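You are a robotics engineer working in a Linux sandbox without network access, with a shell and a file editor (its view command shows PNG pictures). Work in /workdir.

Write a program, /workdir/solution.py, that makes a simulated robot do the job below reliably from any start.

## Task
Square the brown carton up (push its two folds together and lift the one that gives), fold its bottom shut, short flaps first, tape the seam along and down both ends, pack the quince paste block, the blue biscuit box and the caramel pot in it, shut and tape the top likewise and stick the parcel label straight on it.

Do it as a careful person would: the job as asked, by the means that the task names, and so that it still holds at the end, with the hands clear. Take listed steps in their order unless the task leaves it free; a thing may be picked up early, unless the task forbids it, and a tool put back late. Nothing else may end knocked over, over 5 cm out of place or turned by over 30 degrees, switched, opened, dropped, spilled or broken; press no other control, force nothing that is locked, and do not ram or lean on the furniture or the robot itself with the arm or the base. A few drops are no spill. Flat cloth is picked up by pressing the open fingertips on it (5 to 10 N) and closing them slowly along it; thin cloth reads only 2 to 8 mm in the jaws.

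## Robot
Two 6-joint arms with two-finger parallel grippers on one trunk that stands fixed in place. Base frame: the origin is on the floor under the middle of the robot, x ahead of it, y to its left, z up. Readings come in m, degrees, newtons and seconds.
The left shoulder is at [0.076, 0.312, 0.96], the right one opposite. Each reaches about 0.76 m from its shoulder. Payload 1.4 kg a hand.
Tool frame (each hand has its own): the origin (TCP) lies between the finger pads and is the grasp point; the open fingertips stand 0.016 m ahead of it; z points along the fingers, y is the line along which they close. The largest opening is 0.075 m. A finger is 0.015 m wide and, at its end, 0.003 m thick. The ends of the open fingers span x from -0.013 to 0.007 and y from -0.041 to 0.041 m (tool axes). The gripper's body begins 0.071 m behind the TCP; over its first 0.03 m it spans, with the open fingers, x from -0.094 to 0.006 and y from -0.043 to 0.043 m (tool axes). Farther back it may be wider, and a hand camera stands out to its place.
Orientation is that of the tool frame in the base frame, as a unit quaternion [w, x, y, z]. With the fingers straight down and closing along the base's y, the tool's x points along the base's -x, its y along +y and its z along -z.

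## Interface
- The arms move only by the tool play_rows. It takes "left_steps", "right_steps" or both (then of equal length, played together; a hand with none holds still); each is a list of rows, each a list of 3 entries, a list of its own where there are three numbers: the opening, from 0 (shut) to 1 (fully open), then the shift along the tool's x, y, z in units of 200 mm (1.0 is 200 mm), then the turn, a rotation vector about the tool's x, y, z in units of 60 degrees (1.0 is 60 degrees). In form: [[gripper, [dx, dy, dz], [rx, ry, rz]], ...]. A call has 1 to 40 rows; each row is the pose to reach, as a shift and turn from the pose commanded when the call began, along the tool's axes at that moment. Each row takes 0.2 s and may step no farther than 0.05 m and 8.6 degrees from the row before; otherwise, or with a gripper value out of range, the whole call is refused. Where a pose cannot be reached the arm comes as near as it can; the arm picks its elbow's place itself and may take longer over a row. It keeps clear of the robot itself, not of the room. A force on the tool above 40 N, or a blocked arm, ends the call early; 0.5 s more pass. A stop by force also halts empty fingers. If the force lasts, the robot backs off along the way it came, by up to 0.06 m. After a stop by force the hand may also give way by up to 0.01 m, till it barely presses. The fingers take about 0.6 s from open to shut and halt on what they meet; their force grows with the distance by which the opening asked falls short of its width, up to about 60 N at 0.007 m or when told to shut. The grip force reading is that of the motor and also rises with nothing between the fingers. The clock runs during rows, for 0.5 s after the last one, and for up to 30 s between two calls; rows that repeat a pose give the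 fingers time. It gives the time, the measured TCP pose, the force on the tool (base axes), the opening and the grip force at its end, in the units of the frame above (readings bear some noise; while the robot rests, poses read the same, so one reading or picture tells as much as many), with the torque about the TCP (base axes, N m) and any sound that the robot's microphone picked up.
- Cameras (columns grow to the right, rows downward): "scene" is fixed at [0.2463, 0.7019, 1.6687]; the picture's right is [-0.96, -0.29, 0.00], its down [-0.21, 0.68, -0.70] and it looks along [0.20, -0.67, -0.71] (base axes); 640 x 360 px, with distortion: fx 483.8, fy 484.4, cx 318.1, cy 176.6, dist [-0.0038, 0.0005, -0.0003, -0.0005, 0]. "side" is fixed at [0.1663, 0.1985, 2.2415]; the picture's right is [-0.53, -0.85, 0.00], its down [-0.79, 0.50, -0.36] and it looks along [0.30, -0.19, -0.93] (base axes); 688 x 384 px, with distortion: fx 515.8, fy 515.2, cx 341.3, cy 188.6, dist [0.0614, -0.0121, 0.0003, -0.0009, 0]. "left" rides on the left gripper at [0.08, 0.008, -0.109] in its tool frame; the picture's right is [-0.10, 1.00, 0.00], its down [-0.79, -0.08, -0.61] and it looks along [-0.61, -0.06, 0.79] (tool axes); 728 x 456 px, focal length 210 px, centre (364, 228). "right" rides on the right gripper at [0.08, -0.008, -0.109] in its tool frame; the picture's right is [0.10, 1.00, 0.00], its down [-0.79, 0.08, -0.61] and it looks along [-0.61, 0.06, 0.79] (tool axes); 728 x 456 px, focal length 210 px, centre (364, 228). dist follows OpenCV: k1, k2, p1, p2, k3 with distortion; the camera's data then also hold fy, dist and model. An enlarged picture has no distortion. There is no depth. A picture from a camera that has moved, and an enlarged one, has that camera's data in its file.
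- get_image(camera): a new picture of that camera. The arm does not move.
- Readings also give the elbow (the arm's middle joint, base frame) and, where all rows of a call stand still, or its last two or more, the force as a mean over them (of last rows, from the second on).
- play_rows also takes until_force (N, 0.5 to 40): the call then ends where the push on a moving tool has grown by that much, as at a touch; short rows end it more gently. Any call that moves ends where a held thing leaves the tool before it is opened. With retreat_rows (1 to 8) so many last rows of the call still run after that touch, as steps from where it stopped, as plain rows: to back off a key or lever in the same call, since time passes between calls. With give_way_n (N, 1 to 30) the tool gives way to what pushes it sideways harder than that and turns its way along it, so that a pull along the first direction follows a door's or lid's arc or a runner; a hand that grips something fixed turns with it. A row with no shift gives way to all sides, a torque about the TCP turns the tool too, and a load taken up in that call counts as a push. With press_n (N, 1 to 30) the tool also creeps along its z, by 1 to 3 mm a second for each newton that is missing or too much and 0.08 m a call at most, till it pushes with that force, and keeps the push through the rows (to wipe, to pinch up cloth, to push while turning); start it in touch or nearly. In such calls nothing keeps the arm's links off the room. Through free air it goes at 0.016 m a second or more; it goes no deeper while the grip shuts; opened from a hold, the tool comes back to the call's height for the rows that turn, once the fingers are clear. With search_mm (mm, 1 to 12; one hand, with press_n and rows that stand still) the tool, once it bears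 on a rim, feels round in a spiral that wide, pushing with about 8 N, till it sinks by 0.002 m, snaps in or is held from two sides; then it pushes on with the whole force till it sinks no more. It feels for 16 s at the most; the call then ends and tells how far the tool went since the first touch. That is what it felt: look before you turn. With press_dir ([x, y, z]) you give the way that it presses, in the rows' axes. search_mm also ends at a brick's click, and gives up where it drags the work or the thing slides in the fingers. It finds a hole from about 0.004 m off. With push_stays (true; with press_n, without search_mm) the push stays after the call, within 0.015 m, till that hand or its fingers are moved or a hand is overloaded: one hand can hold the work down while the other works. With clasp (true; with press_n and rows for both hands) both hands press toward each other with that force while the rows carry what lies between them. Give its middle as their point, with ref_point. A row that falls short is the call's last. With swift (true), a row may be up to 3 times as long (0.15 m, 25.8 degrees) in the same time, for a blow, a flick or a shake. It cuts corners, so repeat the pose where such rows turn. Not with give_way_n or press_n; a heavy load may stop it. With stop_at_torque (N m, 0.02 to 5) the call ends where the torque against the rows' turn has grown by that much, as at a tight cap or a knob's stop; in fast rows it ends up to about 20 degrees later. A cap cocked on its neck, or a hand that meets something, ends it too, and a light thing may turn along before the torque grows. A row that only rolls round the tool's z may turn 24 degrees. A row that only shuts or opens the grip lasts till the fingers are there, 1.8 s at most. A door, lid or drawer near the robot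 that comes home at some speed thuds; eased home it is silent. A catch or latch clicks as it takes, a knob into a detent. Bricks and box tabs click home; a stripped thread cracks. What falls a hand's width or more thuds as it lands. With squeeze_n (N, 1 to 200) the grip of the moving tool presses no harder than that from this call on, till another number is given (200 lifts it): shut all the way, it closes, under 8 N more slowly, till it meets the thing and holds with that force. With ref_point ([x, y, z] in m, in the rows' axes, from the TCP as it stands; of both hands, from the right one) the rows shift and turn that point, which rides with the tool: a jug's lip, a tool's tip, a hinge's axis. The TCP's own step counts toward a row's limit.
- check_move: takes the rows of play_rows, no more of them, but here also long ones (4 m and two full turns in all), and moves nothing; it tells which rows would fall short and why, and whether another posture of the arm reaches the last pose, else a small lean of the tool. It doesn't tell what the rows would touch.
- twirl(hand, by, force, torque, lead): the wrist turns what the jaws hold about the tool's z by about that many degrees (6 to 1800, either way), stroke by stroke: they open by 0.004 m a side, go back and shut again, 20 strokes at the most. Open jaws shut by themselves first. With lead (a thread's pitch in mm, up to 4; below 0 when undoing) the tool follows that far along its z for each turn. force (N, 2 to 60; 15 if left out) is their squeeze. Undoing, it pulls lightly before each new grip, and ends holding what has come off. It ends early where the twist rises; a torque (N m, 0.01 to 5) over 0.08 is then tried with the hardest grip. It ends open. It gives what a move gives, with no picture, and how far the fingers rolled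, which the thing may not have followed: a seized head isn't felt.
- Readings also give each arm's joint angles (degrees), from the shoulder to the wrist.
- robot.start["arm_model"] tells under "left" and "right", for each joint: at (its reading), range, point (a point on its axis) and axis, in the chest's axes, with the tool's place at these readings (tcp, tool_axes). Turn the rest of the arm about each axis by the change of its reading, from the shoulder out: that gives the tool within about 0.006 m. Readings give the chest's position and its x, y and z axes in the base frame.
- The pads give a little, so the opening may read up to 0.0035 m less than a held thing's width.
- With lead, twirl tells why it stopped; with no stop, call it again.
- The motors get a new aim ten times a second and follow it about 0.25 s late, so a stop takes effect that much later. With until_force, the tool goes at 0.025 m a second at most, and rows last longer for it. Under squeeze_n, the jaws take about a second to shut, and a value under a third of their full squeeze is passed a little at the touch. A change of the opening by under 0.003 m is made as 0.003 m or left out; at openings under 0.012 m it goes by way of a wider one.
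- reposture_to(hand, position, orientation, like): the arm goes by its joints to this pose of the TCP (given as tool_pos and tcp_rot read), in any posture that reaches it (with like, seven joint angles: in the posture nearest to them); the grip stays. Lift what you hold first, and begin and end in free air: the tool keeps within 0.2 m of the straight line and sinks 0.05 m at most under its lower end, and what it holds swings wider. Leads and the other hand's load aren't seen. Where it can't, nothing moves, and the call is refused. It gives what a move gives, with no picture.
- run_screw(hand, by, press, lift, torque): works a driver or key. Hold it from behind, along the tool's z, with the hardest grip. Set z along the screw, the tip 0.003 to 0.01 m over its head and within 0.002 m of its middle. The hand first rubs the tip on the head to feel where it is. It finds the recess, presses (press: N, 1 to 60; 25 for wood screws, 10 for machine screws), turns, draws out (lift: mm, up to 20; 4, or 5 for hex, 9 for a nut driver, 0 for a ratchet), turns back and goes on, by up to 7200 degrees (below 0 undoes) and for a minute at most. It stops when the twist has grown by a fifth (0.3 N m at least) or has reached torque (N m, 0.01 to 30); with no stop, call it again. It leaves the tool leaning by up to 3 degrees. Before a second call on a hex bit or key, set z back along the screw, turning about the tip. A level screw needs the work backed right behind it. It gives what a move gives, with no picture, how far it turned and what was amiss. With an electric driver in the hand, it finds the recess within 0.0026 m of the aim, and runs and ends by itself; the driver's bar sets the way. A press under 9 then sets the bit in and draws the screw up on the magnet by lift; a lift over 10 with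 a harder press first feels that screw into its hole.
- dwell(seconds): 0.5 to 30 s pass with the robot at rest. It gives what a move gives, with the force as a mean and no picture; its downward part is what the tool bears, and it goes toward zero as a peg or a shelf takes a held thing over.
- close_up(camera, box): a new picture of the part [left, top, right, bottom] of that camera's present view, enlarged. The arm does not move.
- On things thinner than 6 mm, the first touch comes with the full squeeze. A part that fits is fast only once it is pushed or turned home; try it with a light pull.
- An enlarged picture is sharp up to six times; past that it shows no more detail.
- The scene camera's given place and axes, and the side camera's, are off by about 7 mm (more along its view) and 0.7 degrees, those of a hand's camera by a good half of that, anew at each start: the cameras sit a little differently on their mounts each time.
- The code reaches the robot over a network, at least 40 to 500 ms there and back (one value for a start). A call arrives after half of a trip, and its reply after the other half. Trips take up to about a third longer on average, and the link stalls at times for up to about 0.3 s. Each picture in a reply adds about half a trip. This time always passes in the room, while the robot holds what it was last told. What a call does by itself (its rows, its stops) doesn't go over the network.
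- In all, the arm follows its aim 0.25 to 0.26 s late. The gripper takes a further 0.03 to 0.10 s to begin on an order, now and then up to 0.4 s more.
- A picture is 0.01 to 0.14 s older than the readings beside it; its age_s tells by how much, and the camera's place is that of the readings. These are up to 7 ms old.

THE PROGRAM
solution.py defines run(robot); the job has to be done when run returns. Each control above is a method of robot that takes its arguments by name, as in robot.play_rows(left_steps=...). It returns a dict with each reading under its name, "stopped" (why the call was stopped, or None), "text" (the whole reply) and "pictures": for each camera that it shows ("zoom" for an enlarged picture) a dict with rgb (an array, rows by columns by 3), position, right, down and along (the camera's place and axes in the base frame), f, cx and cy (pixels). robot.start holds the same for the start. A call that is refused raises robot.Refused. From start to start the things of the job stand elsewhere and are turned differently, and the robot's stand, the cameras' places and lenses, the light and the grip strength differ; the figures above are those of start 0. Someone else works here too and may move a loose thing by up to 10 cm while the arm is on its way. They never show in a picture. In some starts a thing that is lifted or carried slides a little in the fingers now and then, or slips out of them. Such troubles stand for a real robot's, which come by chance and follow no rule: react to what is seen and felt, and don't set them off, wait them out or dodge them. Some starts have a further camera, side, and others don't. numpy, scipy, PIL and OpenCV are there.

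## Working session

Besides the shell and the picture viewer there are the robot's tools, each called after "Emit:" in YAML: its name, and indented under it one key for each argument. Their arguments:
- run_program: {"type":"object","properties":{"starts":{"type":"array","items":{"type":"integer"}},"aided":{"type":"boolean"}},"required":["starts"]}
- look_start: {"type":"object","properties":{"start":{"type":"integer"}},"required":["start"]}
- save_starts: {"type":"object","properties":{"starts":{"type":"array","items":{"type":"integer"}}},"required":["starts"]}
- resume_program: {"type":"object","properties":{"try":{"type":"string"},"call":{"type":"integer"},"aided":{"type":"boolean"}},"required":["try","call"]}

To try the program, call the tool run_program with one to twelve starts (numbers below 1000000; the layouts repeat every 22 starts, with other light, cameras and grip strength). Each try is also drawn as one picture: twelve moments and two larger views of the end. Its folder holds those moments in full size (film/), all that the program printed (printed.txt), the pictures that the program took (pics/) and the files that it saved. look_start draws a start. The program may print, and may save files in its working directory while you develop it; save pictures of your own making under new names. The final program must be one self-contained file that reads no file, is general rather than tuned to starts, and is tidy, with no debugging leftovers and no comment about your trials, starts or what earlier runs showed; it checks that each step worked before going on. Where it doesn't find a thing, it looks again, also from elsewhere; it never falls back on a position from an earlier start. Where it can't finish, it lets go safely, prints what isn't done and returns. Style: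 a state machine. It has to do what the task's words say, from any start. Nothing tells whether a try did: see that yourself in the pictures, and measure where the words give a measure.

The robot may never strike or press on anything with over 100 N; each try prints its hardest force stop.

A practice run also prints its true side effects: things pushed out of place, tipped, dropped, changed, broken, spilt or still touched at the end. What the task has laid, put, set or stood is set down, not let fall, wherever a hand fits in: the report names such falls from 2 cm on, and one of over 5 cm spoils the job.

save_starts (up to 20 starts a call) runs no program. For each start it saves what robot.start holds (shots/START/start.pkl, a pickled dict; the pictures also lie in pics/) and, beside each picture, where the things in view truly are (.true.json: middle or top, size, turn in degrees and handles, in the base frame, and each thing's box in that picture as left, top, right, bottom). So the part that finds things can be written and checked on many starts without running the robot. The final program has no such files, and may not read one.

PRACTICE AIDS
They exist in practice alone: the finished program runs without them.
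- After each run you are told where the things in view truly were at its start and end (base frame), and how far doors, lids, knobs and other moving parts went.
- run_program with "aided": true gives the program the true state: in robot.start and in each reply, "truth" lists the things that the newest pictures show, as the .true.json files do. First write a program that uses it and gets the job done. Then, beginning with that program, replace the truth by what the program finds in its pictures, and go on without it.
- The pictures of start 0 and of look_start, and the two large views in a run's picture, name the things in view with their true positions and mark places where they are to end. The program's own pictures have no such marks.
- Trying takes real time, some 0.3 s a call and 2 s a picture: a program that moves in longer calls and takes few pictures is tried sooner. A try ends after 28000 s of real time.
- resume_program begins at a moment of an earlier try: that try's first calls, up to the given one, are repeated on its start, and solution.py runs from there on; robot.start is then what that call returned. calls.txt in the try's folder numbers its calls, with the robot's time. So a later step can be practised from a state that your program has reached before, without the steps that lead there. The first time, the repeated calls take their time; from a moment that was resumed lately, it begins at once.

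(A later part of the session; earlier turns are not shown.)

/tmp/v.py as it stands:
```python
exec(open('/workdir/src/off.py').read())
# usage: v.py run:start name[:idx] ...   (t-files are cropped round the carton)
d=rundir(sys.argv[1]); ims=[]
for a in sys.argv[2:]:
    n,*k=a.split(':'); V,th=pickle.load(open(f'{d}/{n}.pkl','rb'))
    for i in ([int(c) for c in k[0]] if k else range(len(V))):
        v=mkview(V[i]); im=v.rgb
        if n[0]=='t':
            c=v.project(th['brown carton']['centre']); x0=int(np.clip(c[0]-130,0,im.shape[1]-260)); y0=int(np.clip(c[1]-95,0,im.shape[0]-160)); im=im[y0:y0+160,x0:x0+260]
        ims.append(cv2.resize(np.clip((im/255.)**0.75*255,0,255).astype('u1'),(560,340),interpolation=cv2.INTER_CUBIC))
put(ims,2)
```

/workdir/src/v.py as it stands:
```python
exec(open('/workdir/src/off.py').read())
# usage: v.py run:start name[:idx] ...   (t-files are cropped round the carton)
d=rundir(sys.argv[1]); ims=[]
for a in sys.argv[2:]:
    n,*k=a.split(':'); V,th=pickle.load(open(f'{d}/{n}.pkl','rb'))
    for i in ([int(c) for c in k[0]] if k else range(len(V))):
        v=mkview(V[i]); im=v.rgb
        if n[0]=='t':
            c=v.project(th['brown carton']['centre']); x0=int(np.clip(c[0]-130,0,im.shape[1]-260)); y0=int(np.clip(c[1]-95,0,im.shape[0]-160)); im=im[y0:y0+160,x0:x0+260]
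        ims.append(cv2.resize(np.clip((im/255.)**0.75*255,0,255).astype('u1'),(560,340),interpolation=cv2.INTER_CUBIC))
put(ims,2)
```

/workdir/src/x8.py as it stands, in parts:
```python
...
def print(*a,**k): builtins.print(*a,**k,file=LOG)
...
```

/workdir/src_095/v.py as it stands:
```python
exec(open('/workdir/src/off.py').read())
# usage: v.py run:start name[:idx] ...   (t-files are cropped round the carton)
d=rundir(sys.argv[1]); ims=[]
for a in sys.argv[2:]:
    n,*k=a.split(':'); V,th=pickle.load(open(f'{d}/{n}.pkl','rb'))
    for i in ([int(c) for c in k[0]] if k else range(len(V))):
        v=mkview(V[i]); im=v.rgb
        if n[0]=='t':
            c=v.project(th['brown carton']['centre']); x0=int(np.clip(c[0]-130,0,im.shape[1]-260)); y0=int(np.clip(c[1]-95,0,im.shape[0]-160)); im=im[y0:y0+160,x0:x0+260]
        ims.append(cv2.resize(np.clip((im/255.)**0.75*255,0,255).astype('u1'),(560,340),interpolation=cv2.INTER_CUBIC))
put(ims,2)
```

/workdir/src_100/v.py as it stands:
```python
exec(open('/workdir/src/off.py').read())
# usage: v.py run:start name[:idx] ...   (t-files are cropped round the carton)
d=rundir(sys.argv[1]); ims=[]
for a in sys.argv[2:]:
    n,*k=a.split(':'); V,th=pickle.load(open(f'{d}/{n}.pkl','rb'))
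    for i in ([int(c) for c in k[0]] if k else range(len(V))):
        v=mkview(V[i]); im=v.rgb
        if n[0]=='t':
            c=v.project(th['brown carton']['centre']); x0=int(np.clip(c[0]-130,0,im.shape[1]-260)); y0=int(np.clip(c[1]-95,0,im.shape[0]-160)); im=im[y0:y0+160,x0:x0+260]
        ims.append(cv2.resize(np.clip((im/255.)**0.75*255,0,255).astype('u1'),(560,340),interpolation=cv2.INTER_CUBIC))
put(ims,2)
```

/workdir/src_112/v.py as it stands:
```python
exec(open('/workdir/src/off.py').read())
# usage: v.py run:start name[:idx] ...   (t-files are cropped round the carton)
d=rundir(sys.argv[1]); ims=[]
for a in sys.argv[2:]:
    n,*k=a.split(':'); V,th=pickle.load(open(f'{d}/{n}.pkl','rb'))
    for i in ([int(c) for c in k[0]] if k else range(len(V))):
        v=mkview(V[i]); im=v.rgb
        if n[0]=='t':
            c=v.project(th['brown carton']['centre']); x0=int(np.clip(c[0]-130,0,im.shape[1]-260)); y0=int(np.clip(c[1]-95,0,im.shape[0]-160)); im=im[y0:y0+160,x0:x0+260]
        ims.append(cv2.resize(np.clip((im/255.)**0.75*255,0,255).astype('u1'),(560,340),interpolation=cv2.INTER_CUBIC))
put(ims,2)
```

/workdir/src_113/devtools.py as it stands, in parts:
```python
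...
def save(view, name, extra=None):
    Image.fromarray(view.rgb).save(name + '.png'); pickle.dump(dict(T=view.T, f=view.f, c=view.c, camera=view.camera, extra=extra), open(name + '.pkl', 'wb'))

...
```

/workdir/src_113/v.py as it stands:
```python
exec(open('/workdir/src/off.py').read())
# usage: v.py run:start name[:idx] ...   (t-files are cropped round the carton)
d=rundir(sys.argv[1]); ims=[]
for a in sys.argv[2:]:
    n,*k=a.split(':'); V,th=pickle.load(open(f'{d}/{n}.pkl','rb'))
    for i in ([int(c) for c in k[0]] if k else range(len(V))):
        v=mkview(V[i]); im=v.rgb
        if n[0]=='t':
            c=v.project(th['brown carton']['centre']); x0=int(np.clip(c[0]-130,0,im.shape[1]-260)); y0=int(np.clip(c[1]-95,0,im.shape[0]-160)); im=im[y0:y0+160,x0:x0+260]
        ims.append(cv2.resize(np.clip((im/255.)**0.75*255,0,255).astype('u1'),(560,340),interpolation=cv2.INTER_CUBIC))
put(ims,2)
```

```bash
cd /workdir/src; cat g_goods.py f_scene.py z_job.py
```

```text
# ================================================================ handling the goods

PACKING_TILT = {QUINCE: 0, BISCUITS: 0, POT: -30}
CARRYING_TILTS = (-50, -42, -30, -15, 0, 15, 30)
GOODS_SQUEEZE = 12


def goods_grip(name, tilt):
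    """The left hand's pose over a thing's place: it closes across the thing and leans along it."""
    return at_point((0, 0, KINDS[name].size[2] - 0.024), rot(Y, -tilt) @ aim(-Z, X))


def opening_for(thickness):
    return float(np.clip(thickness + 0.025, 0.057, 0.075))


def footprint(name):
    """A thing's outline as balls."""
    length, width, height = KINDS[name].size
    if name == POT:
        return vec((0, 0, height / 2, width / 2))
    return vec(*[(x, y, height / 2, 0.003) for x in np.linspace(-1, 1, 7) * length / 2 for y in np.linspace(-1, 1, 3) * width / 2])


def open_carton(W):
    """The carton with flared short flaps as obstacles."""
    return [block(W, (0, 0, -0.015), (LONG + 0.01, SHORT + 0.01, HIGH + FLAP)), block(W, (0, 0, 0.045), (LONG + 0.09, SHORT, 0.04))]


def surroundings(scene, name):
    """All that a thing and the hand on it have to keep clear of."""
    flat = [block(on_table(scene.tube), (0, 0, 0), (HIGH + 2 * FLAP, LONG + SHORT, 0.02))] if scene.box is None else None
    return scene.obstacles(name) + (flat or open_carton(scene.rim()))


def low_room(rig, T):
    """The left arm's room at a pose low over the table, where a tightly folded arm would meet its own foot."""
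    return min(rig.room("left", T), 169 - rig.motors("left", T)[2])


def grasps(rig, name, place, tilts, blocks, spare=0.0):
    """The ways to take a thing, best first, as (its frame, grip); with spare, they allow for a place that is a little off."""
    ways, hand = [], hand_balls(opening_for(KINDS[name].size[1]))
    for yaw in np.arange(0, 360, 15) if name == POT else (place[2], place[2] + 180):
        for tilt in tilts:
            S, G = on_table((*place[:2], yaw)), goods_grip(name, tilt)
            room = low_room(rig, S @ G)
            if room > 2 + 5 * spare:
                gap = min(clearance(shifted(S @ G, up * Z), hand, blocks) for up in (0, 0.02, 0.05))
                if gap > 0.003 + 0.006 * spare and clearance(S @ G, hand, [TABLE_TOP]) > 0.004:
                    ways.append((min(room, 15) + 1000 * min(gap, 0.02) - abs(tilt) / 5, S, G))
    return [way[1:] for way in sorted(ways, key=lambda way: -way[0])]


def packing_spot(scene):
    """Where the carton stands, with its seam from right to left, to be packed and to have its short flaps folded."""
    return vec(max(0.425, 0.532 - scene.support((0.45, 0))), 0.01, 90)


def opening_spot(scene):
    """Where the flat carton has room for a hand at either fold."""
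    return vec(np.clip(scene.places[LABEL][0] - 0.2, 0.42, 0.47), max(-0.11, scene.places[GUN][1] + 0.335), 0, 2)


def out_of_way(scene, name, place, margin=0.0):
    balls = footprint(name)
    return (apply(on_table(place), balls[:, :3])[:, 1] - balls[:, 3]).min() > opening_spot(scene)[1] + 0.275 + margin


def ready(scene, name, place, spare=0.0):
    """Whether a thing can be taken from there as it has to be held for packing."""
    blocks = scene.obstacles(name) + open_carton(rim_frame(packing_spot(scene), False))
    return bool(grasps(scene.rig, name, place, [PACKING_TILT[name]], blocks, spare))


def far_away(scene, name):
    return norm(scene.places[name][:2] - arm_base("left")[:2]) - 0.45


def lanes(scene, but):
    """The ways along which goods that are out of reach have to be drawn near, as obstacles."""
    blocks = []
    for name in scene.goods(but):
        place, length = scene.places[name], far_away(scene, name)
        if length > 0 and not grasps(scene.rig, name, place, CARRYING_TILTS, []):
            way = heading(vec(*place[:2], 0) - arm_base("left"))
            blocks.append(block(on_table((*place[:2], way)), (-length / 2, 0, 0), (length + 0.06, 0.1, 0.1)))
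    return blocks


def free_spots(scene, name, G):
    """Where a thing held with this grip can be set down beside the work area, best first."""
    blocks, here = surroundings(scene, name), scene.places[name]
    taken = blocks + lanes(scene, name)
    roomy = scene.support((0.5, 0.33)) > 0.03
    outward = -1 if name == POT and roomy else 1
    spots = [vec(x, y, yaw) for x in np.arange(0.28, 0.73, 0.01) for y in np.arange(0.2, 0.46, 0.015) if scene.support((x, y)) > 0.028
             for yaw in range(-90, 270, 30)]
    for spot in sorted(spots, key=lambda s: 2 * abs(s[1] - 0.33) - outward * s[0] + 0.1 * norm(s[:2] - here[:2]) + 0.08 * abs(sind(s[2]))):
        S = on_table(spot)
        if (out_of_way(scene, name, spot, 0.008) and clearance(S, footprint(name), taken) > (0.028 if roomy else 0.016)
                and low_room(scene.rig, S @ G) > 4 and clearance(S @ G, OPEN_HAND, blocks) > 0.008):
            yield spot


def hover(scene, hand, name, choose, width):
    """Brings the open hand over a thing, following it if it has moved; returns the thing's frame and the grip."""
    rig, seen_from_afar = scene.rig, False
    for _ in range(4):
        way = choose(scene.places[name])
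        if way is None:
            raise Trouble(f"the {name} can't be taken where it is")
        S, G = way
        rig.travel({hand: width}, **{hand: [rig.eased(hand, shifted(S @ G, up * Z)) for up in (0.16, 0.11)]})
        for low in (False, True):
            before = scene.places[name]
            if low:
                above = rig.eased(hand, shifted(S @ G, 0.045 * Z))
                rig.move(hand, above)
                rig.settle(**{hand: above})
            found = scene.see(name, [rig.look(hand)]) or seen_from_afar
            moved = scene.places[name] - before
            if not found or norm(moved[:2]) > 0.015 or name != POT and abs(wrap(moved[2], 180)) > 10:
                rig.move(hand, rig.eased(hand, shifted(S @ G, 0.15 * Z)))
                if not found:
                    scene.seek(name)
                    seen_from_afar = near(scene.places[name], before, 0.012, 10)
                break
            S = on_table((*scene.places[name][:2], heading(S[:3, 0]) + (0 if name == POT else wrap(moved[2], 180))))
        else:
            return S, G
    raise Trouble(f"the {name} doesn't stay in its place")


def take(scene, hand, name, choose, thickness, squeeze):
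    rig = scene.rig
    S, G = hover(scene, hand, name, choose, opening_for(thickness))
    rig.move(hand, *[rig.eased(hand, shifted(S @ G, up * Z)) for up in (0.04, 0.025)], S @ G, step=0.015)
    rig.settle(within=0.003, **{hand: S @ G})
    rig.jaws(squeeze, **{hand: 0})
    if not 0.76 * thickness < rig.opening(hand) < thickness + 0.005:
        raise Trouble(f"the {name} is not in the jaws")
    return S, G


def take_goods(scene, name, choose):
    S, G = take(scene, "left", name, choose, KINDS[name].size[1], GOODS_SQUEEZE)

    def put_back():
        scene.rig.travel(carrying=True, left=scene.rig.eased("left", shifted(S @ G, 0.2 * Z)))
        set_down(scene, name, S, G, 0.06)
    scene.put_back["left"] = put_back
    return S, G


def present_grip(rig, name, G):
    """The grip as the hand's camera shows it, since a thing may slide in the jaws."""
    kind, T = KINDS[name], rig.tool("left") @ inv(G)
    if rig.opening("left") < kind.size[1] / 2:
        raise Trouble(f"the {name} has slipped out")
    slid, plain = best_shift(rig.look("left"), [part[0][0] for part in kind.at(np.eye(4))], T, (np.arange(-0.026, 0.027, 0.0013), (-0.001, 0, 0.001), np.arange(-0.015, 0.007, 0.003)))
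    print('   grip', name[0], fm(1000 * slid), '%.2f' % plain, true_slide(rig, name, T))
    return pose(-slid * (1, 0, 1)) @ G if plain > 0.4 else G


def lower(scene, name, E, G, lift):
    """Lowers a thing from so high over the place E till it stands; returns the hand's pose."""
    rig = scene.rig
    P = E @ present_grip(rig, name, G)
    rig.move("left", *[rig.eased("left", shifted(P, up * Z)) for up in (lift, 0.015)], step=0.015, carrying=True)
    rig.settle(left=shifted(P, 0.015 * Z))
    rig.move("left", shifted(rig.cmd["left"], -0.018 * Z), step=0.01)
    scene.put_back["left"] = None
    scene.places[name] = vec(*E[:2, 3], heading(E[:3, 0]))
    return P


def set_down(scene, name, E, G, lift):
    rig, P = scene.rig, lower(scene, name, E, G, lift)
    rig.jaws(left=0.075)
    rig.move("left", *[rig.eased("left", shifted(P, up * Z)) for up in (0.04, 0.12)])
    if not scene.see(name, [rig.look("left")]):
        scene.seek(name)


def carrying_way(scene, name, S, E, G):
    """A thing's frames from S to E and how high to lift it: low, round the other things, or else over them."""
    rig, blocks, shift = scene.rig, surroundings(scene, name), (E - S)[:3, 3]
    roll = rig.motors("left", E @ G)[5] - rig.motors("left", S @ G)[5]
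    turn = roll + wrap(heading(E[:3, 0]) - heading(S[:3, 0]) - roll)
    ways = [[shifted(S, s * shift + bow * sind(180 * s) * toward(heading(shift) + 90)) @ placed(0, 0, 0, s * turn) for s in np.linspace(0, 1, 13)]
            for bow in sorted(np.linspace(-0.18, 0.18, 13), key=abs)]
    for way in ways:
        if all(scene.support(T[:2, 3]) > 0.02 and clearance(T, footprint(name), blocks) > 0.014
               and clearance(shifted(T @ G, 0.015 * Z), OPEN_HAND, blocks) > 0.005 and low_room(rig, T @ G) > 0 for T in way[1:]):
            return way, 0.02
    return ways[0], 0.07


def carry(scene, name, suits):
    """Takes a thing and carries it over the best free spot that suits(spot, its frame, grip).

    Returns the spot's frame, the grip and the height, or None if there is no such way."""
    rig, plan = scene.rig, {}

    def choose(place):
        for S, G in grasps(rig, name, place, CARRYING_TILTS, surroundings(scene, name))[:6]:
            plan["spot"] = next((spot for spot in free_spots(scene, name, G) if suits(spot, S, G)), None)
            if plan["spot"] is not None:
                return S, G
        return None
    if choose(scene.places[name]) is None:
        return None
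    S, G = take_goods(scene, name, choose)
    way, lift = carrying_way(scene, name, S, on_table(plan["spot"]), G)
    print('   carry', name[0], fm(plan["spot"] * (1000, 1000, 1)), lift)
    rig.move("left", *[rig.eased("left", shifted(T @ G, lift * Z)) for T in way], carrying=True)
    return way[-1], G, lift


def set_aside(scene, name, for_packing):
    """Sets a thing beside the work area; tells whether it had a way to do so."""
    held = carry(scene, name, lambda spot, S, G: not for_packing or ready(scene, name, spot, 1))
    if held:
        set_down(scene, name, *held)
    return bool(held)


def white_side(scene, look):
    """The way that the white face of a box on its side looks."""
    T, (_, thick, high) = on_table(scene.places[look]), KINDS[look].size
    view = max(scene.views(T[:3, 3], 0.1, ["left"]), key=lambda view: abs(unit((view.T - T)[:3, 3]) @ T[:3, 1]))
    side = np.sign((view.T - T)[:3, 3] @ T[:3, 1])
    patch = apply(T, [[(x, side * thick / 2, 0.8 * high) for x in np.linspace(-0.03, 0.03, 15)]])
    return side * T[:3, 1] * (1 if among(colour_at(view, view.project(patch)), (WHITE, CARDBOARD)).mean() > 0.4 else -1)


def lay_flat(scene, name):
    """Tips a box that has fallen on its side back over its lower edge, where there is room for that."""
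    rig, look = scene.rig, ON_SIDE[name]
    blocks, white, (_, thick, high) = surroundings(scene, look), white_side(scene, look), KINDS[look].size
    plan = {}

    def suits(spot, S, G, up):
        E, sense = on_table(spot), -np.sign(up @ S[:3, 1])
        plan["tips"] = [E @ turned(inv(E), X, -sense * a, sense * thick / 2 * Y) for a in (15, 30, 44, 58)]
        flat, last = E @ pose(sense * (thick + high) / 2 * Y), plan["tips"][-1] @ E @ G
        return (scene.support(flat[:2, 3]) > 0.04 and clearance(flat, footprint(name), blocks) > 0.02
                and rig.room("left", last) > 3 and clearance(last, hand_balls(thick + 0.01), blocks + [TABLE_TOP]) > 0.004)
    held = carry(scene, look, lambda *way: suits(*way, white)) or carry(scene, look, lambda *way: suits(*way, -white))
    if not held:
        raise Trouble(f"the {name} can't be laid flat")
    P = lower(scene, look, *held)
    rig.move("left", *[tip @ P for tip in plan["tips"]], turn=5)
    P = plan["tips"][-1] @ P
    P = shifted(P, 0.012 * np.sign(P[2, 1]) * P[:3, 1])
    back = P @ pose(-0.06 * Z)
    rig.jaws(left=thick + 0.008)
    rig.go({"left": P, "width": {"left": thick + 0.032}}, step=0.004)
    rig.move("left", rig.eased("left", back), rig.eased("left", shifted(back, 0.12 * Z)), step=0.012)
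    scene.seek(name, look)


def hooks(name, place):
    """Ways to get the fingers' straight edge behind a thing, best first: over its far edge, else round a far corner.

    Each is the hand's pose, the force with which it bears on the thing, and the shift that it gives it."""
    length, width, height = KINDS[name].size
    top, corners = vec(*place[:2], TABLE + height), apply(on_table(place), KINDS[name].bodies[0])
    way = heading(top - arm_base("left"))
    askew = wrap(place[2] - way, 180)
    edge = width / 2 if name == POT else 1 / max(abs(2 * cosd(askew) / length), abs(2 * sind(askew) / width))
    for pitch in range(54, 23 if name == POT else 29, -2):
        yield at_point(top + edge * toward(way), aim(toward(way, pitch), -Z), STRAIGHT_EDGE - 0.015 * Z), -3 * Z, -0.09 * toward(way)
    sense = math.copysign(1, askew)
    for swing in sense * np.arange(40, -5, -1):
        across = toward(way + swing + 90 * sense)
        corner = vec(*corners[np.argmin(corners @ across), :2], TABLE + 0.026)
        yield at_point(corner, aim(toward(way + swing, 19), across - 0.25 * Z), STRAIGHT_EDGE - 0.006 * Z), across, 0.04 * across - 0.005 * toward(way)


def draw_near(scene, name):
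    """Draws a thing that is too far to be taken toward the left shoulder."""
    rig, place, blocks = scene.rig, scene.places[name], scene.obstacles(name) + [TABLE_TOP]
    for T, force, shift in hooks(name, place):
        if rig.room("left", T) > 3 and min(clearance(shifted(T, s * shift), hand_balls(0.014), blocks) for s in (0, 0.5, 1)) > 0.008:
            break
    else:
        raise Trouble(f"the {name} is out of reach")
    print('   draw', fm(T[:3, 2], 2), fm(T[:3, 1], 2))
    off = -0.014 * unit(force)
    scene.approach(name, "left", 0.014 if force[2] else 0, [rig.eased("left", shifted(T, off + up * Z)) for up in (0.13, 0.04)], 0.025)
    rig.move("left", shifted(T, off), *[rig.order("left", shifted(T, s * shift), force) for s in np.linspace(0, 1, 4)], step=0.006)
    rig.move("left", *[rig.eased("left", shifted(T, shift + off + up * Z)) for up in (0, 0.1)], step=0.015)
    scene.places[name] = place + shift
    for other in scene.goods():
        if norm(scene.places[other][:2] - scene.places[name][:2]) < 0.13:
            scene.seek(other)


def bring_near(scene, name):
    """Draws a thing nearer, or first sets aside what is in its way."""
    for other in scene.goods(name):
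        in_lane = clearance(on_table(scene.places[other]), footprint(other), lanes(scene, other)) < 0.012
< truncated lines 307-338 >
...ide(scene, name, False) for name in todo[::-1] if name not in waiting):
            break
    raise Trouble("the goods are still in the way")


# ================================================================ what is known of the table

HOME = {"left": vec(-8, -20, 109, 57, 63, -14), "right": vec(-24, -24, 104, 63, 58, -30)}
UPRIGHT, ONE_FOLDED, FOLDED, SHUT = (0, 0, 0, 0), (50, 86, 0, 86), (50, 86, 50, 86), (90, 90, 90, 90)
FLAP_STATES = (UPRIGHT, (0, 60, 0, 60), (22, 80, 0, 84), ONE_FOLDED, FOLDED, SHUT)


def near(place, spot, distance, degrees):
    return norm(place[:2] - spot[:2]) < distance and abs(wrap(place[2] - spot[2])) < degrees


class Scene:
    """The places of the things and the carton's state, as last seen."""

    def __init__(self, rig):
        self.rig, self.places, self.overview, self.edges = rig, {}, None, None
        self.tube = None                      # the lying carton: x, y, yaw, corner
        self.box, self.legs = None, True      # the standing one: x, y, heading, corner, four flaps
        self.gun_home = None                  # where the gun belongs, while it is away
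        self.put_back = dict.fromkeys(HANDS)  # for a hand that carries something, what sets that down again

    def survey(self, postures):
        views, self.places = calibrate(self.rig, postures)
        self.overview = next(view for view in views if view.camera == "scene")
        flat = self.places.pop(FLAT)
        self.tube = vec(flat[0], flat[1], wrap(flat[2], 180), 2.0)
        bare = cv2.morphologyEx(np.uint8(top_view(views, TABLE)[TOP] > 0.5), cv2.MORPH_OPEN, np.ones((5, 5)))
        _, parts, sizes, _ = cv2.connectedComponentsWithStats(bare)
        cells = GRID[parts == 1 + np.argmax(sizes[1:, cv2.CC_STAT_AREA])]
        self.edges = cv2.convexHull(cells.astype(np.float32))

    def support(self, point):
        """How far a point lies inside the table's edge."""
        return cv2.pointPolygonTest(self.edges, (float(point[0]), float(point[1])), True)

    def home(self, *hands):
        self.rig.travel(**{h: self.rig.true_pose(h, HOME[h]) for h in hands or HANDS})

    def views(self, point, radius, hands=HANDS):
        return [self.rig.zoom(self.overview, point, radius)] + [self.rig.look(h) for h in hands]

    # ---- loose things

    def see(self, name, views, *other_looks):
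        """Updates a thing's place from the views; returns the one of its looks that fits best, or None."""
        others = {other: place for other, place in self.places.items() if other not in (name, *other_looks)}
        found = {look: find(views, look, others.values(), self.places.get(look)) for look in (name, *other_looks)}
        look = max(found, key=lambda look: found[look][1])
        if found[look][0] is None:
            return None
        self.places = {**others, look: found[look][0]}
        return look

    def approach(self, name, hand, width, way, within=0.012):
        """Brings the hand near a thing and makes sure that this is still where it was seen, from afar if the hand hides it."""
        known = self.places[name]
        self.rig.travel({hand: width}, **{hand: way})
        hidden = not self.see(name, self.views(on_table(known)[:3, 3] + 0.05 * Z, 0.18, [hand]))
        if hidden:
            self.rig.travel(**{hand: way[0]})
            self.seek(name)
        print('   approach', name, hidden, fm((self.places[name] - known) * (1000, 1000, 1)))
        if norm((self.places[name] - known)[:2]) > within:
            raise Trouble(f"the {name} has moved")
        if hidden:
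            self.rig.travel(**{hand: way})

    def seek(self, name, *other_looks):
        """Looks for a thing with all cameras, from one posture after another."""
        self.home()
        views = []
        for q in [None, *POSTURES[[6, 0, 3, 5, 4]]]:
            if q is not None:
                self.rig.travel(**{h: self.rig.true_pose(h, q) for h in HANDS})
            views += [self.rig.look(camera) for camera in self.rig.cameras]
            if self.see(name, views, *other_looks):
                return self.home()
        self.home()
        raise Trouble(f"the {name} is not to be seen")

    def goods(self, but=None):
        """The goods that lie flat on the table."""
        return [name for name in GOODS if name in self.places and name != but]

    def obstacles(self, but=None):
        blocks = []
        for name, place in self.places.items():
            T, corners = on_table(place), np.concatenate(KINDS[name].bodies)
            if name == LABEL:
                T = on_table((*place[:2], wrap(place[2], 180)))
                blocks.append(block(T, (0.026, 0, 0.037), (0.122, 0.12, 0.075)))
            if name != but:
                blocks.append(block(T, (corners.min(0) + corners.max(0)) / 2, KINDS[name].size))
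        return blocks

    # ---- the carton

    def fit_carton(self, views, expected):
        """The lying tube's or the standing carton's values near the expected ones, and how well the pictures agree."""
        if len(expected) == 4:
            x, votes = fit(views, lambda x: [(lying(x), (CARDBOARD,), (TOP,))], expected, (0.025, 0.025, 9, 10), (30, 15, 8, 4, 3))
        else:
            x, votes = fit(views, lambda x: [(standing(x, self.legs), (CARDBOARD,), (TOP, WHITE))], expected,
                           (0.02, 0.02, 8, 3, 8, 8, 8, 8), (30, 15, 8, 4, 3))
        return x, agreement(votes[0])

    def carton_views(self, hands=HANDS, wider=0.0):
        if self.box is None:
            return self.views(apply(on_table(self.tube), (0, 0, 0.05)), 0.22 + wider, hands)
        return self.views(self.rim()[:3, 3] - 0.04 * Z, 0.19 + wider, hands)

    def find_carton(self):
        """Sees where the carton is and how far it is folded; returns the views."""
        known = self.tube if self.box is None else self.box
        shapes = [known] + ([vec(*known[:3], corner) for corner in (2, 45, 90)] if self.box is None else
                            [vec(*known[:4], *flaps) for flaps in FLAP_STATES if abs(flaps[1] - known[5::2].mean()) < 45])
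        self.home()
        views = self.carton_views()
        for attempt, posture in enumerate([None, None, *POSTURES[[8, 1, 4]]]):
            if posture is not None:
                self.rig.travel(**{h: self.rig.true_pose(h, posture) for h in HANDS})
            if attempt:
                views = self.carton_views(wider=0.13) + views[1:]
            moves = itertools.product(*[np.arange(-0.12, 0.13, 0.04)] * 2, (-25, 0, 25)) if attempt else [(0, 0, 0)]
            fits = [(*self.fit_carton(views[:3], shape + np.pad(move, (0, len(shape) - 3))), shape is known) for move in moves for shape in shapes]
            x, share = self.fit_carton(views, max(fits, key=lambda f: f[1] + 0.04 * f[2])[0])
            if share > (0.7 if attempt else 0.85):
                self.tube, self.box = (x, None) if self.box is None else (None, x)
                self.share = share, attempt
                if posture is not None:
                    self.home()
                return views
        raise Trouble("the carton is not to be seen")

    def confirm_carton(self, hands):
        """Makes sure, while these hands are on their way to it, that the carton is where it was seen."""
        known = self.tube if self.box is None else self.box
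        seen, _ = self.fit_carton(self.carton_views(hands), known)
        print('   confirm', fm((seen - known)[:3] * (1000, 1000, 1)), '%.2f' % _)
        if norm((seen - known)[:2]) > 0.012 or abs(seen[2] - known[2]) > 6:
            raise Trouble("the carton has moved")

    def rim(self):
        return rim_frame(self.box, self.legs)


# ================================================================ the job


MILESTONES = ("squared", "bottom taped", *PACKING, "top taped", "labelled")
WITH_GOODS = ("clear", "bring", "pack", "recover")


class Job:
    """The state machine. A working state does one step; "inspect" then looks at the carton and names the next state."""

    def __init__(self, robot):
        self.rig = Rig(robot)
        self.scene = Scene(self.rig)
        self.done, self.spot = [], None
        self.tries = collections.Counter()

    def work(self, state="survey"):
        while state != "finished" and self.tried(state) < 6:
            self.tries[state, len(self.done)] += 1
            try:
                state = getattr(self, state)() or "inspect"
            except (Trouble, self.rig.robot.Refused) as trouble:
                print(f"{state}: {trouble}")
                self.let_go()
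                state = "survey" if state == "survey" else "recover" if state in WITH_GOODS else "inspect"
        missing = [f"{step} packed" if step in GOODS else step for step in MILESTONES if step not in self.done]
        print("The job is done." if state == "finished" else f"Given up at '{state}'. Not done: {', '.join(missing)}.")

    def tried(self, state):
        return self.tries[state, len(self.done)]

    def at_spot(self, state):
        """This state, or first the one that brings the folded carton to the spot for it."""
        return state if near(self.scene.box, self.spot, 0.027, 8) or self.tried("shove") > min(self.tried(state) + 2, 4) else "shove"

    def reach(self, milestone):
        if milestone not in self.done:
            self.done.append(milestone)

    def let_go(self):
        """Takes the hands off the work, the upper one first; what they carry goes back to its place."""
        rig = self.rig
        rig.wait(1)
        for h in sorted(HANDS, key=lambda h: -apply(rig.tool(h), WRIST_IN_TOOL)[2]):
            put_back = self.scene.put_back[h] if rig.opening(h) > 0.015 else None
            here = rig.tool(h)
            try:
                rig.cmd[h] = rig.order(h, here) if put_back else here
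                rig.sync(h)
                if put_back:
                    rig.move(h, rig.order(h, shifted(here, max(0.03, 1.0 - here[2, 3]) * Z)), step=0.015)
                    put_back()
                else:
                    rig.jaws(**{h: min(0.075, rig.opening(h) + 0.015)})
                    back = shifted(here @ pose(-0.06 * Z), 0.02 * Z)
                    rig.move(h, *[rig.eased(h, shifted(back, s * max(0.0, 1.02 - back[2, 3]) * Z)) for s in (0, 0.3, 0.6, 1)], step=0.015)
                self.scene.home(h)
            except (Trouble, rig.robot.Refused) as trouble:
                print(f"letting go: {trouble}")
            self.scene.put_back[h] = rig.load[h] = None

    # ---- states that look

    def survey(self):
        self.scene.survey(POSTURES)
        self.scene.home()
        for name in (*GOODS, GUN, LABEL):
            if name not in self.scene.places:
                self.scene.seek(name)
        return "clear"

    def inspect(self):
        scene = self.scene
        views = scene.find_carton()
        self.tries["inspect", len(self.done)] = 0
        if scene.box is None:
            if not all(out_of_way(scene, name, scene.places[name]) for name in GOODS):
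                return "clear"
            if scene.tube[3] > (86 if self.tried("square") < 3 else 78):
                return "stand"
            return "square" if near(scene.tube, opening_spot(scene), *((0.025, 8) if lies_flat(scene) else (0.15, 20))) else "drag"
        self.reach("squared")
        end = "bottom" if scene.legs else "top"
        if scene.box[6] > 41:
            if f"{end} taped" not in self.done:
                if not (self.tried("tape") and taped(scene, views)):
                    return self.at_spot("tape")
                self.reach(f"{end} taped")
            if scene.gun_home is not None:
                return "return_gun"
            if scene.legs:
                self.spot = vec(packing_spot(scene)[0] + 0.01, -0.15, -8)
                return self.at_spot("turn") if turning_hold(scene) > 0.015 else "turn"
            if not label_on_top(scene, views):
                self.spot = labelling_spot(scene)
                return self.at_spot("label")
            return "finished" if "labelled" in self.done else "smooth"
        if scene.box[4] > 41:
            return "second_flap"
        if not near(scene.box, packing_spot(scene), 0.025, 10):
            return "place"
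        if not scene.legs and self.unpacked():
            if "flared" not in self.done:
                return "flare"
            name = self.unpacked()[0]
            return "bring" if name in scene.places and not ready(scene, name, scene.places[name]) else "pack"
        barred = not scene.legs or max(scene.box[[4, 6]]) > 5 or self.tried("first_flaps")
        if barred and not half_folded(scene) and self.tried("spread") <= self.tried("first_flaps"):
            return "spread"
        return "first_flaps"

    def recover(self):
        """Finds the goods again. One that is gone from the table after the hand was over the open carton has fallen in."""
        scene = self.scene
        over_carton = not scene.legs and norm(self.rig.tool("left")[:2, 3] - scene.box[:2]) < 0.2
        for name in self.unpacked():
            try:
                scene.seek(name, ON_SIDE.get(name, name))
            except Trouble:
                if not over_carton or name != self.unpacked()[0]:
                    raise
                scene.places.pop(name, None)
        for name, look in ON_SIDE.items():
            if look in scene.places:
                lay_flat(scene, name)
                return "recover"
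        return "inspect"

    # ---- states that work

    def clear(self):
        clear_table(self.scene)

    def drag(self):
        drag_flat(self.scene)

    def square(self):
        square_up(self.scene)

    def stand(self):
        stand_up(self.scene)

    def place(self):
        shift_open_carton(self.scene, packing_spot(self.scene))

    def spread(self):
        spread_long_flaps(self.scene)

    def flare(self):
        flare_short_flaps(self.scene)
        self.reach("flared")

    def first_flaps(self):
        fold_first_flaps(self.scene)

    def second_flap(self):
        self.spot = taping_spot(self.scene)
        carry_by_flap(self.scene, self.spot, flap_pinch(self.scene.box[6]))
        fold_second_long_flap(self.scene)

    def shove(self):
        shove(self.scene, self.spot)

    def tape(self):
        tape_seam(self.scene)

    def return_gun(self):
        gun = Gun(self.scene)
        gun.fetch()
        gun.put_back()

    def turn(self):
        turn_over(self.scene)

    def unpacked(self):
        return [name for name in PACKING if name not in self.done]

    def bring(self):
        make_ready(self.scene, self.unpacked()[0])

    def pack(self):
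        name = self.unpacked()[0]
        pack(self.scene, name)
        self.reach(name)

    def label(self):
        stick_label(self.scene)

    def smooth(self):
        smooth_label(self.scene)
        self.reach("labelled")


def run(robot):
    Job(robot).work()
```

```bash
cd /workdir/runs; ls 118_start121 | head -80; ls 118_start121/film; tail -30 118_start121/log.txt | cut -c1-400
```

```text
calls.txt
film
film.png
log.txt
marks.pkl
pics
printed.txt
solution.py
t463.pkl
t511.pkl
t559.pkl
t607.pkl
t655.pkl
t703.pkl
v100.pkl
v104.pkl
v110.pkl
v114.pkl
v130.pkl
v133.pkl
v143.pkl
v147.pkl
v167.pkl
v170.pkl
v192.pkl
v209.pkl
v265.pkl
v269.pkl
v281.pkl
v284.pkl
v296.pkl
v300.pkl
v309.pkl
v321.pkl
v332.pkl
v344.pkl
v355.pkl
v366.pkl
v377.pkl
v381.pkl
v391.pkl
v395.pkl
v415.pkl
v418.pkl
v439.pkl
v456.pkl
v476.pkl
v524.pkl
v572.pkl
v620.pkl
v668.pkl
v716.pkl
views.pkl
00_0s.png
01_89s.png
02_243s.png
03_563s.png
04_724s.png
05_791s.png
06_830s.png
07_842s.png
08_872s.png
09_887s.png
10_916s.png
11_938s.png
 T: sq89.5 bb=90 bt=52 ft=50 lb=90 lt=87 rt=87 p(476,-174,792) x(-0.00,0.00,1.00) y(-0.98,0.19,-0.00)
tape: the tape gun is not to be seen
   taped (0.0,0.0,0.0,0.0,0.0,0.0,0.0,0.0,0.0,0.0,0.0,0.0)
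   box (477,-174,-11,90,52,87,50,87) e (5,-5,-0,-0,2,-9,1,-5)  a0.97
   goods c(-70,-6,-72)y-50 t0 b(27,-2,-76)y-0 t3 q(18,-0,-37)y-0 t3
MARK tape572 t822

   at trouble L p(343,272,1061) e(1,2,-2) 0.3d F(1,1,1) o74.0 | R p(321,-346,1108) e(3,-1,0) 0.5d F(2,0,2) o56.5
 T: sq89.5 bb=90 bt=52 ft=50 lb=90 lt=87 rt=87 p(476,-174,792) x(-0.00,0.00,1.00) y(-0.98,0.19,-0.00)
tape: the tape gun is not to be seen
   taped (0.0,0.0,0.0,0.0,0.0,0.0,0.0,0.0,0.0,0.0,0.0,0.0)
   box (477,-174,-11,90,52,87,50,87) e (5,-5,-0,-0,2,-9,1,-5)  a0.97
   goods c(-70,-6,-72)y-50 t0 b(27,-2,-76)y-0 t3 q(18,-0,-37)y-0 t3
MARK tape620 t860

   at trouble L p(345,268,1064) e(4,-1,1) 0.4d F(1,0,1) o74.0 | R p(319,-343,1108) e(2,2,-0) 0.2d F(1,-3,3) o56.5
 T: sq89.5 bb=90 bt=52 ft=50 lb=90 lt=87 rt=87 p(476,-174,792) x(-0.00,0.00,1.00) y(-0.98,0.19,-0.00)
tape: the tape gun is not to be seen
   taped (0.0,0.0,0.0,0.0,0.0,0.0,0.0,0.0,0.0,0.0,0.0,0.0)
   box (477,-174,-11,90,52,87,50,87) e (5,-5,-0,-0,2,-10,1,-5)  a0.97
   goods c(-70,-6,-72)y-50 t0 b(27,-2,-76)y-0 t3 q(18,-0,-37)y-0 t3
MARK tape668 t899

   at trouble L p(344,270,1064) e(3,1,1) 0.2d F(0,0,0) o74.0 | R p(322,-345,1110) e(4,-0,2) 0.3d F(1,-1,2) o56.5
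 T: sq89.5 bb=90 bt=52 ft=50 lb=90 lt=87 rt=87 p(476,-174,792) x(-0.00,0.00,1.00) y(-0.98,0.19,-0.00)
tape: the tape gun is not to be seen
   taped (0.0,0.0,0.0,0.0,0.0,0.0,0.0,0.0,0.0,0.0,0.0,0.0)
   box (477,-174,-11,90,52,87,50,87) e (6,-5,-0,-0,1,-10,1,-5)  a0.96
   goods c(-70,-6,-72)y-50 t0 b(27,-2,-76)y-0 t3 q(18,-0,-37)y-0 t3
Given up at 'tape'. Not done: top taped, labelled.
```

```bash
cd /workdir/runs; grep -n "MARK tape4" -A8 118_start121/log.txt | cut -c1-900 | head -50; python3 - <<'E'
from PIL import Image
a=Image.open('/workdir/runs/118_start121/film/05_791s.png'); b=Image.open('/workdir/runs/118_start121/film/04_724s.png')
print(a.size)
m=Image.new('RGB',(a.width,a.height*2)); m.paste(b,(0,0)); m.paste(a,(0,a.height)); m.save('/tmp/a.png')
E
cd /workdir/src; python3 v.py 118:121 t463 v476
```

```text
86:MARK tape439 t690
87- slid (-0.4,-1.2,7.2) 9 -11.7 a4 [[81.  9.]] R(264,-305,125)T(261,-311,125,141,175,86)
88- slid (1.0,-0.6,7.6) 9 -10.7 a4 [[83.  6.]] R(125,-153,30)T(121,-156,32,49,0,-1)
89-   confirm (0,5,1) 0.82
90-   hold (-59,-6,8)
91-   [459 play_rows] heard: thud | stopped in row 5 (right hand): the held thing left the tool
92- slid (0.0,0.0,0.0) 0 0.0 a-0 [[ 0. 39.]] R(155,17,-3)(?)
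93-
94-   at trouble L p(419,-177,861) e(77,-105,132) 32.9d F(0,-2,24) o28.6 | R p(617,-201,1042) e(-0,-0,2) 0.5d F(-5,2,-0) o0.0
--
100:MARK tape476 t744
101-
102-   at trouble L p(343,268,1064) e(2,-1,1) 0.3d F(0,-1,-0) o44.0 | R p(317,-346,1111) e(-0,-1,3) 0.6d F(1,0,2) o56.5
103- T: sq89.5 bb=90 bt=52 ft=50 lb=90 lt=87 rt=87 p(476,-174,792) x(-0.00,0.00,1.00) y(-0.98,0.19,-0.00)
104-tape: the tape gun is not to be seen
105-   taped (0.0,0.0,0.0,0.0,0.0,0.0,0.0,0.0,0.0,0.0,0.0,0.0)
106-   box (477,-174,-11,90,52,87,50,87) e (6,-5,-0,-0,2,-8,1,-4)  a0.96
107-   goods c(-70,-6,-72)y-50 t0 b(27,-2,-76)y-0 t3 q(18,-0,-37)y-0 t3
108-MARK tape524 t783
(640, 400)
```

View /tmp/m.png

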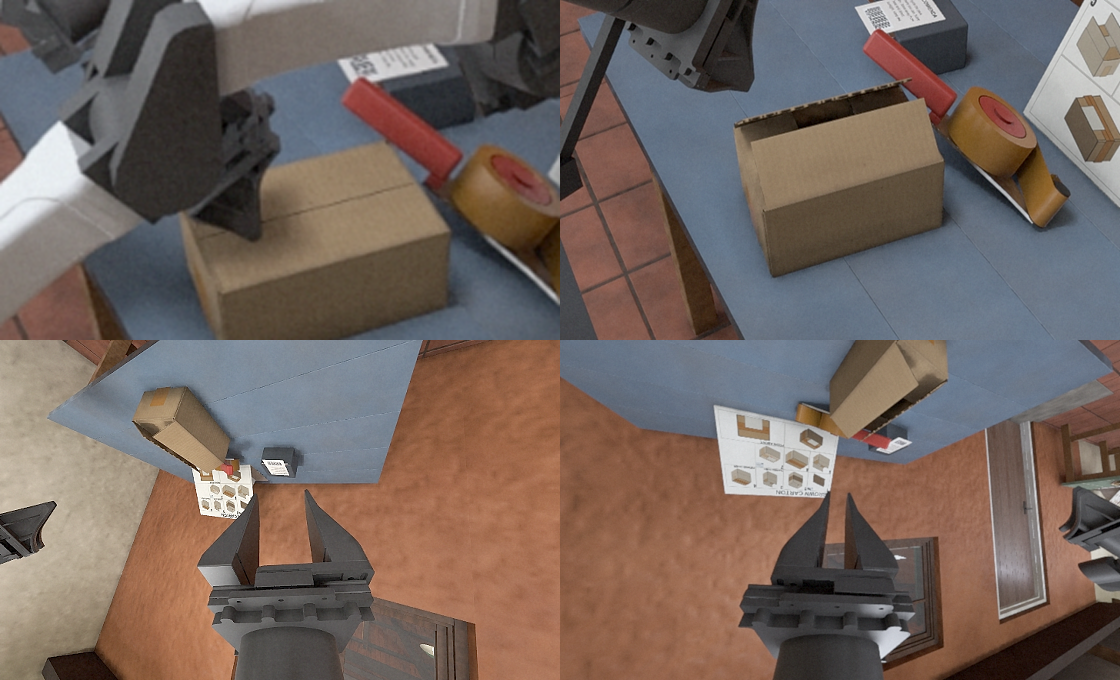

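View /tmp/a.png

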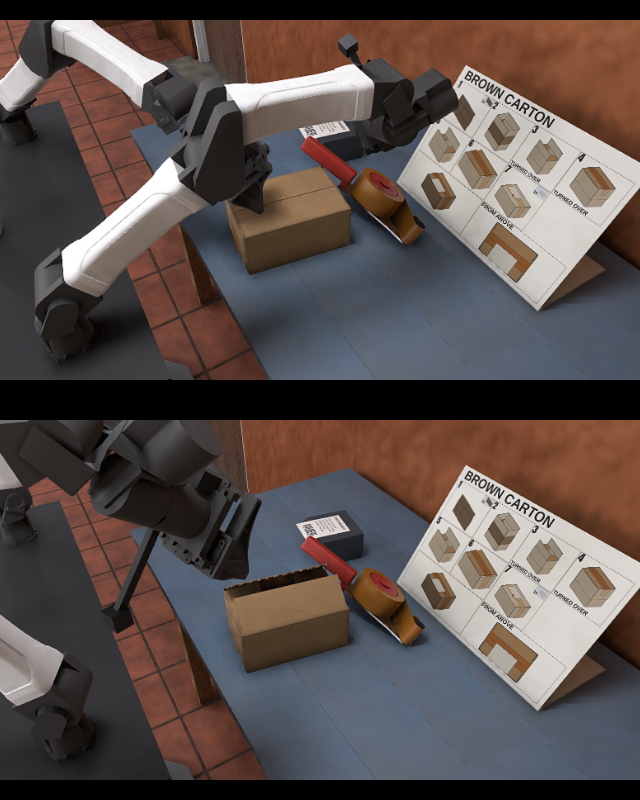

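```bash
cd /workdir/runs; grep -n "MARK tape4" -A40 118_start120/log.txt | cut -c1-1200 | head -50; ls 118_start120 | tr '\n' ' '
```

```text
86:MARK tape427 t762
87- slid (-3.5,0.5,-1.5) 9 -0.5 a-0 [[74. 12.]] R(217,-356,122)T(214,-357,122,6,13,90)
88- slid (-3.4,1.0,-2.2) 9 -0.5 a-0 [[73.  7.]] R(121,-151,33)T(121,-153,34,49,1,-1)
89-   confirm (1,1,1) 0.92
90-   hold (-59,-4,7)
91- slid (-3.7,0.0,-3.2) 7 -1.1 a-0 [[73. 11.]] box (5,1,0) [[162.   7.]] R(133,-1,-41)T(134,-1,-36,79,-0,-1)
92- 130,-44(132,-2,-43)0 120,-44(116,1,-47)1 120,-44(117,0,-43)1 120,-30(117,1,-30)2 120,-14(118,-0,-13)3 120,-12(119,1,-16)3 124,22(122,2,28)3 124,22(123,-1,25)3 97,22(98,-0,15)3 97,22(97,-1,16)3 97,22(98,-0,24)3 95,14(93,-9,11)4 80,14(91,-6,11)4 60,14(73,-1,11)5 45,14(53,1,10)6 slid (-3.4,-1.2,-2.3) 9 -1.7 a-0 [[73. 11.]] box (-4,2,1) [[92.  5.]] R(51,1,10)T(55,1,14,77,-0,0)
93- 20,14(7,1,11)9 -10,14(-15,1,12)10 -40,14(-46,1,11)12 -70,14(-71,1,12)13 -89,14(-91,1,12)14 -100,20(-99,5,18)15 slid (-3.3,-1.8,-2.0) 9 -3.1 a0 [[75. 12.]] box (-6,-0,-1) [[20. 10.]] R(-99,7,18)T(-92,6,21,42,0,-1)
94- -129,18(-129,4,21)15 -126,-32(-127,-2,-35)15 -120,-32(-130,1,-41)15 -120,-32(-130,0,-36)15   [484 play_rows] heard: snap, rip
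95- -120,-32(-129,-1,-34)16 -120,-32(-129,-1,-33)16 -120,-16(-128,-1,-16)16 -120,-35(-129,2,-30)16 -120,-35(-129,2,-32)16 -120,-50(-130,0,-53)18   [490 play_rows] heard: snap
96- -120,-50(-132,1,-50)0
97-   taped (1.0,1.0,1.0,1.0,1.0,1.0,1.0,1.0,1.0,1.0,0.0,1.0)
98-   box (499,-174,-10,90,90,90,90,90) e (-3,-1,0,-0,3,-2,-1,0)  a0.95
99-   goods c(-66,-3,-72)y-36 t0 b(29,1,-75)y0 t3 q(20,1,-37)y0 t3
100-MARK tape502 t892
101- slid (-4.4,0.7,-3.2) 8 -2.2 a-0 [[73. 11.]] R(222,-362,122)T(220,-360,125,-125,-118,89)
102- slid (0.0,0.0,0.0) 0 0.0 a-0 [[ 0. 16.]] R(123,-146,41)T(172,-158,-89,97,-8,27)
103-
104-   at trouble L p(335,273,1067) e(1,1,-3) 0.2d F(0,-0,-0) o0.0 | R p(488,-331,1053) e(-2,-2,-19) 4.9d F(3,-4,-1) o28.8
105- T: sq89.6 bb=90 bt=90 ft=90 lb=90 lt=90 rt=90 p(499,-174,792) x(-0.00,0.00,1.00) y(-0.98,0.17,-0.00)
106-tape: the gun has slipped
107-   taped (1.0,1.0,1.0,1.0,1.0,1.0,1.0,1.0,1.0,1.0,0.0,1.0)
108-   box (499,-174,-10,90,90,90,90,90) e (-4,-2,0,-0,2,-8,-1,0)  a0.96
109-   goods c(-66,-3,-72)y-36 t0 b(29,0,-75)y-0 t3 q(20,1,-37)y-0 t3
110-MARK tape529 t928
111-   [544 play_rows] stopped in row 1 (right hand): the force on the tool passed its limit at 40 N (the readings are from after the stop)
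112-
113-   at trouble L p(333,272,1068) e(-0,0,-0) 0.0d F(0,-0,1) o15.0 | R p(664,-223,815) e(0,-0,0) 0.0d F(-2,0,0) o37.5
114- T: sq89.6 bt=90 ft=90 lt=90 rb=90 rt=90 p(498,-174,792) x(0.00,-0.00,1.00) y(-0.99,0.17,0.00)
115-tape: stopped in row 1 (right hand): the force on the tool passed its limit at 40 N (the readings are from after the stop); the commanded pose is now the measured one
116-   taped (1.0,1.0,1.0,1.0,1.0,1.0,1.0,1.0,1.0,1.0,0.0,1.0)
117-   box (496,-173,-10,90,90,90,90,90) e (-3,-2,-0,0,2,-8,-2,1)  a0.97
118-   goods c(-63,-4,-72)y-36 t0 b(32,0,-75)y0 t3 q(23,1,-37)y0 t3
119-MARK tape558 t968
120-
121-   at trouble L p(333,273,1068) e(-0,0,-1) 0.1d F(-1,1,-0) o30.0 | R p(656,-221,804) e(15,-1,36) 5.2d F(2,0,7) o0.0
122- T: sq89.6 bt=90 ft=90 lt=90 rb=90 rt=90 p(496,-173,792) x(0.00,-0.00,1.00) y(-0.98,0.18,0.00)
123-tape: the tape gun is not in the jaws
124-   taped (1.0,1.0,1.0,1.0,1.0,1.0,1.0,1.0,1.0,1.0,0.0,1.0)
125-   box (496,-173,-10,90,90,90,90,90) e (-4,-2,-0,0,1,-8,-2,1)  a0.97
126-   goods c(-63,-4,-72)y-36 t0 b(33,0,-75)y0 t3 q(23,1,-37)y0 t3
calls.txt film film.png log.txt marks.pkl pics printed.txt solution.py t516.pkl t545.pkl t567.pkl t590.pkl t613.pkl v092.pkl v096.pkl v102.pkl v106.pkl v122.pkl v125.pkl v138.pkl v142.pkl v160.pkl v163.pkl v185.pkl v201.pkl v258.pkl v262.pkl v274.pkl v277.pkl v288.pkl v292.pkl v300.pkl v310.pkl v320.pkl v333.pkl v343.pkl v354.pkl v365.pkl v369.pkl v377.pkl v381.pkl v402.pkl v405.pkl v427.pkl v444.pkl v502.pkl v529.pkl v558.pkl v580.pkl v603.pkl v626.pkl views.pkl 
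```

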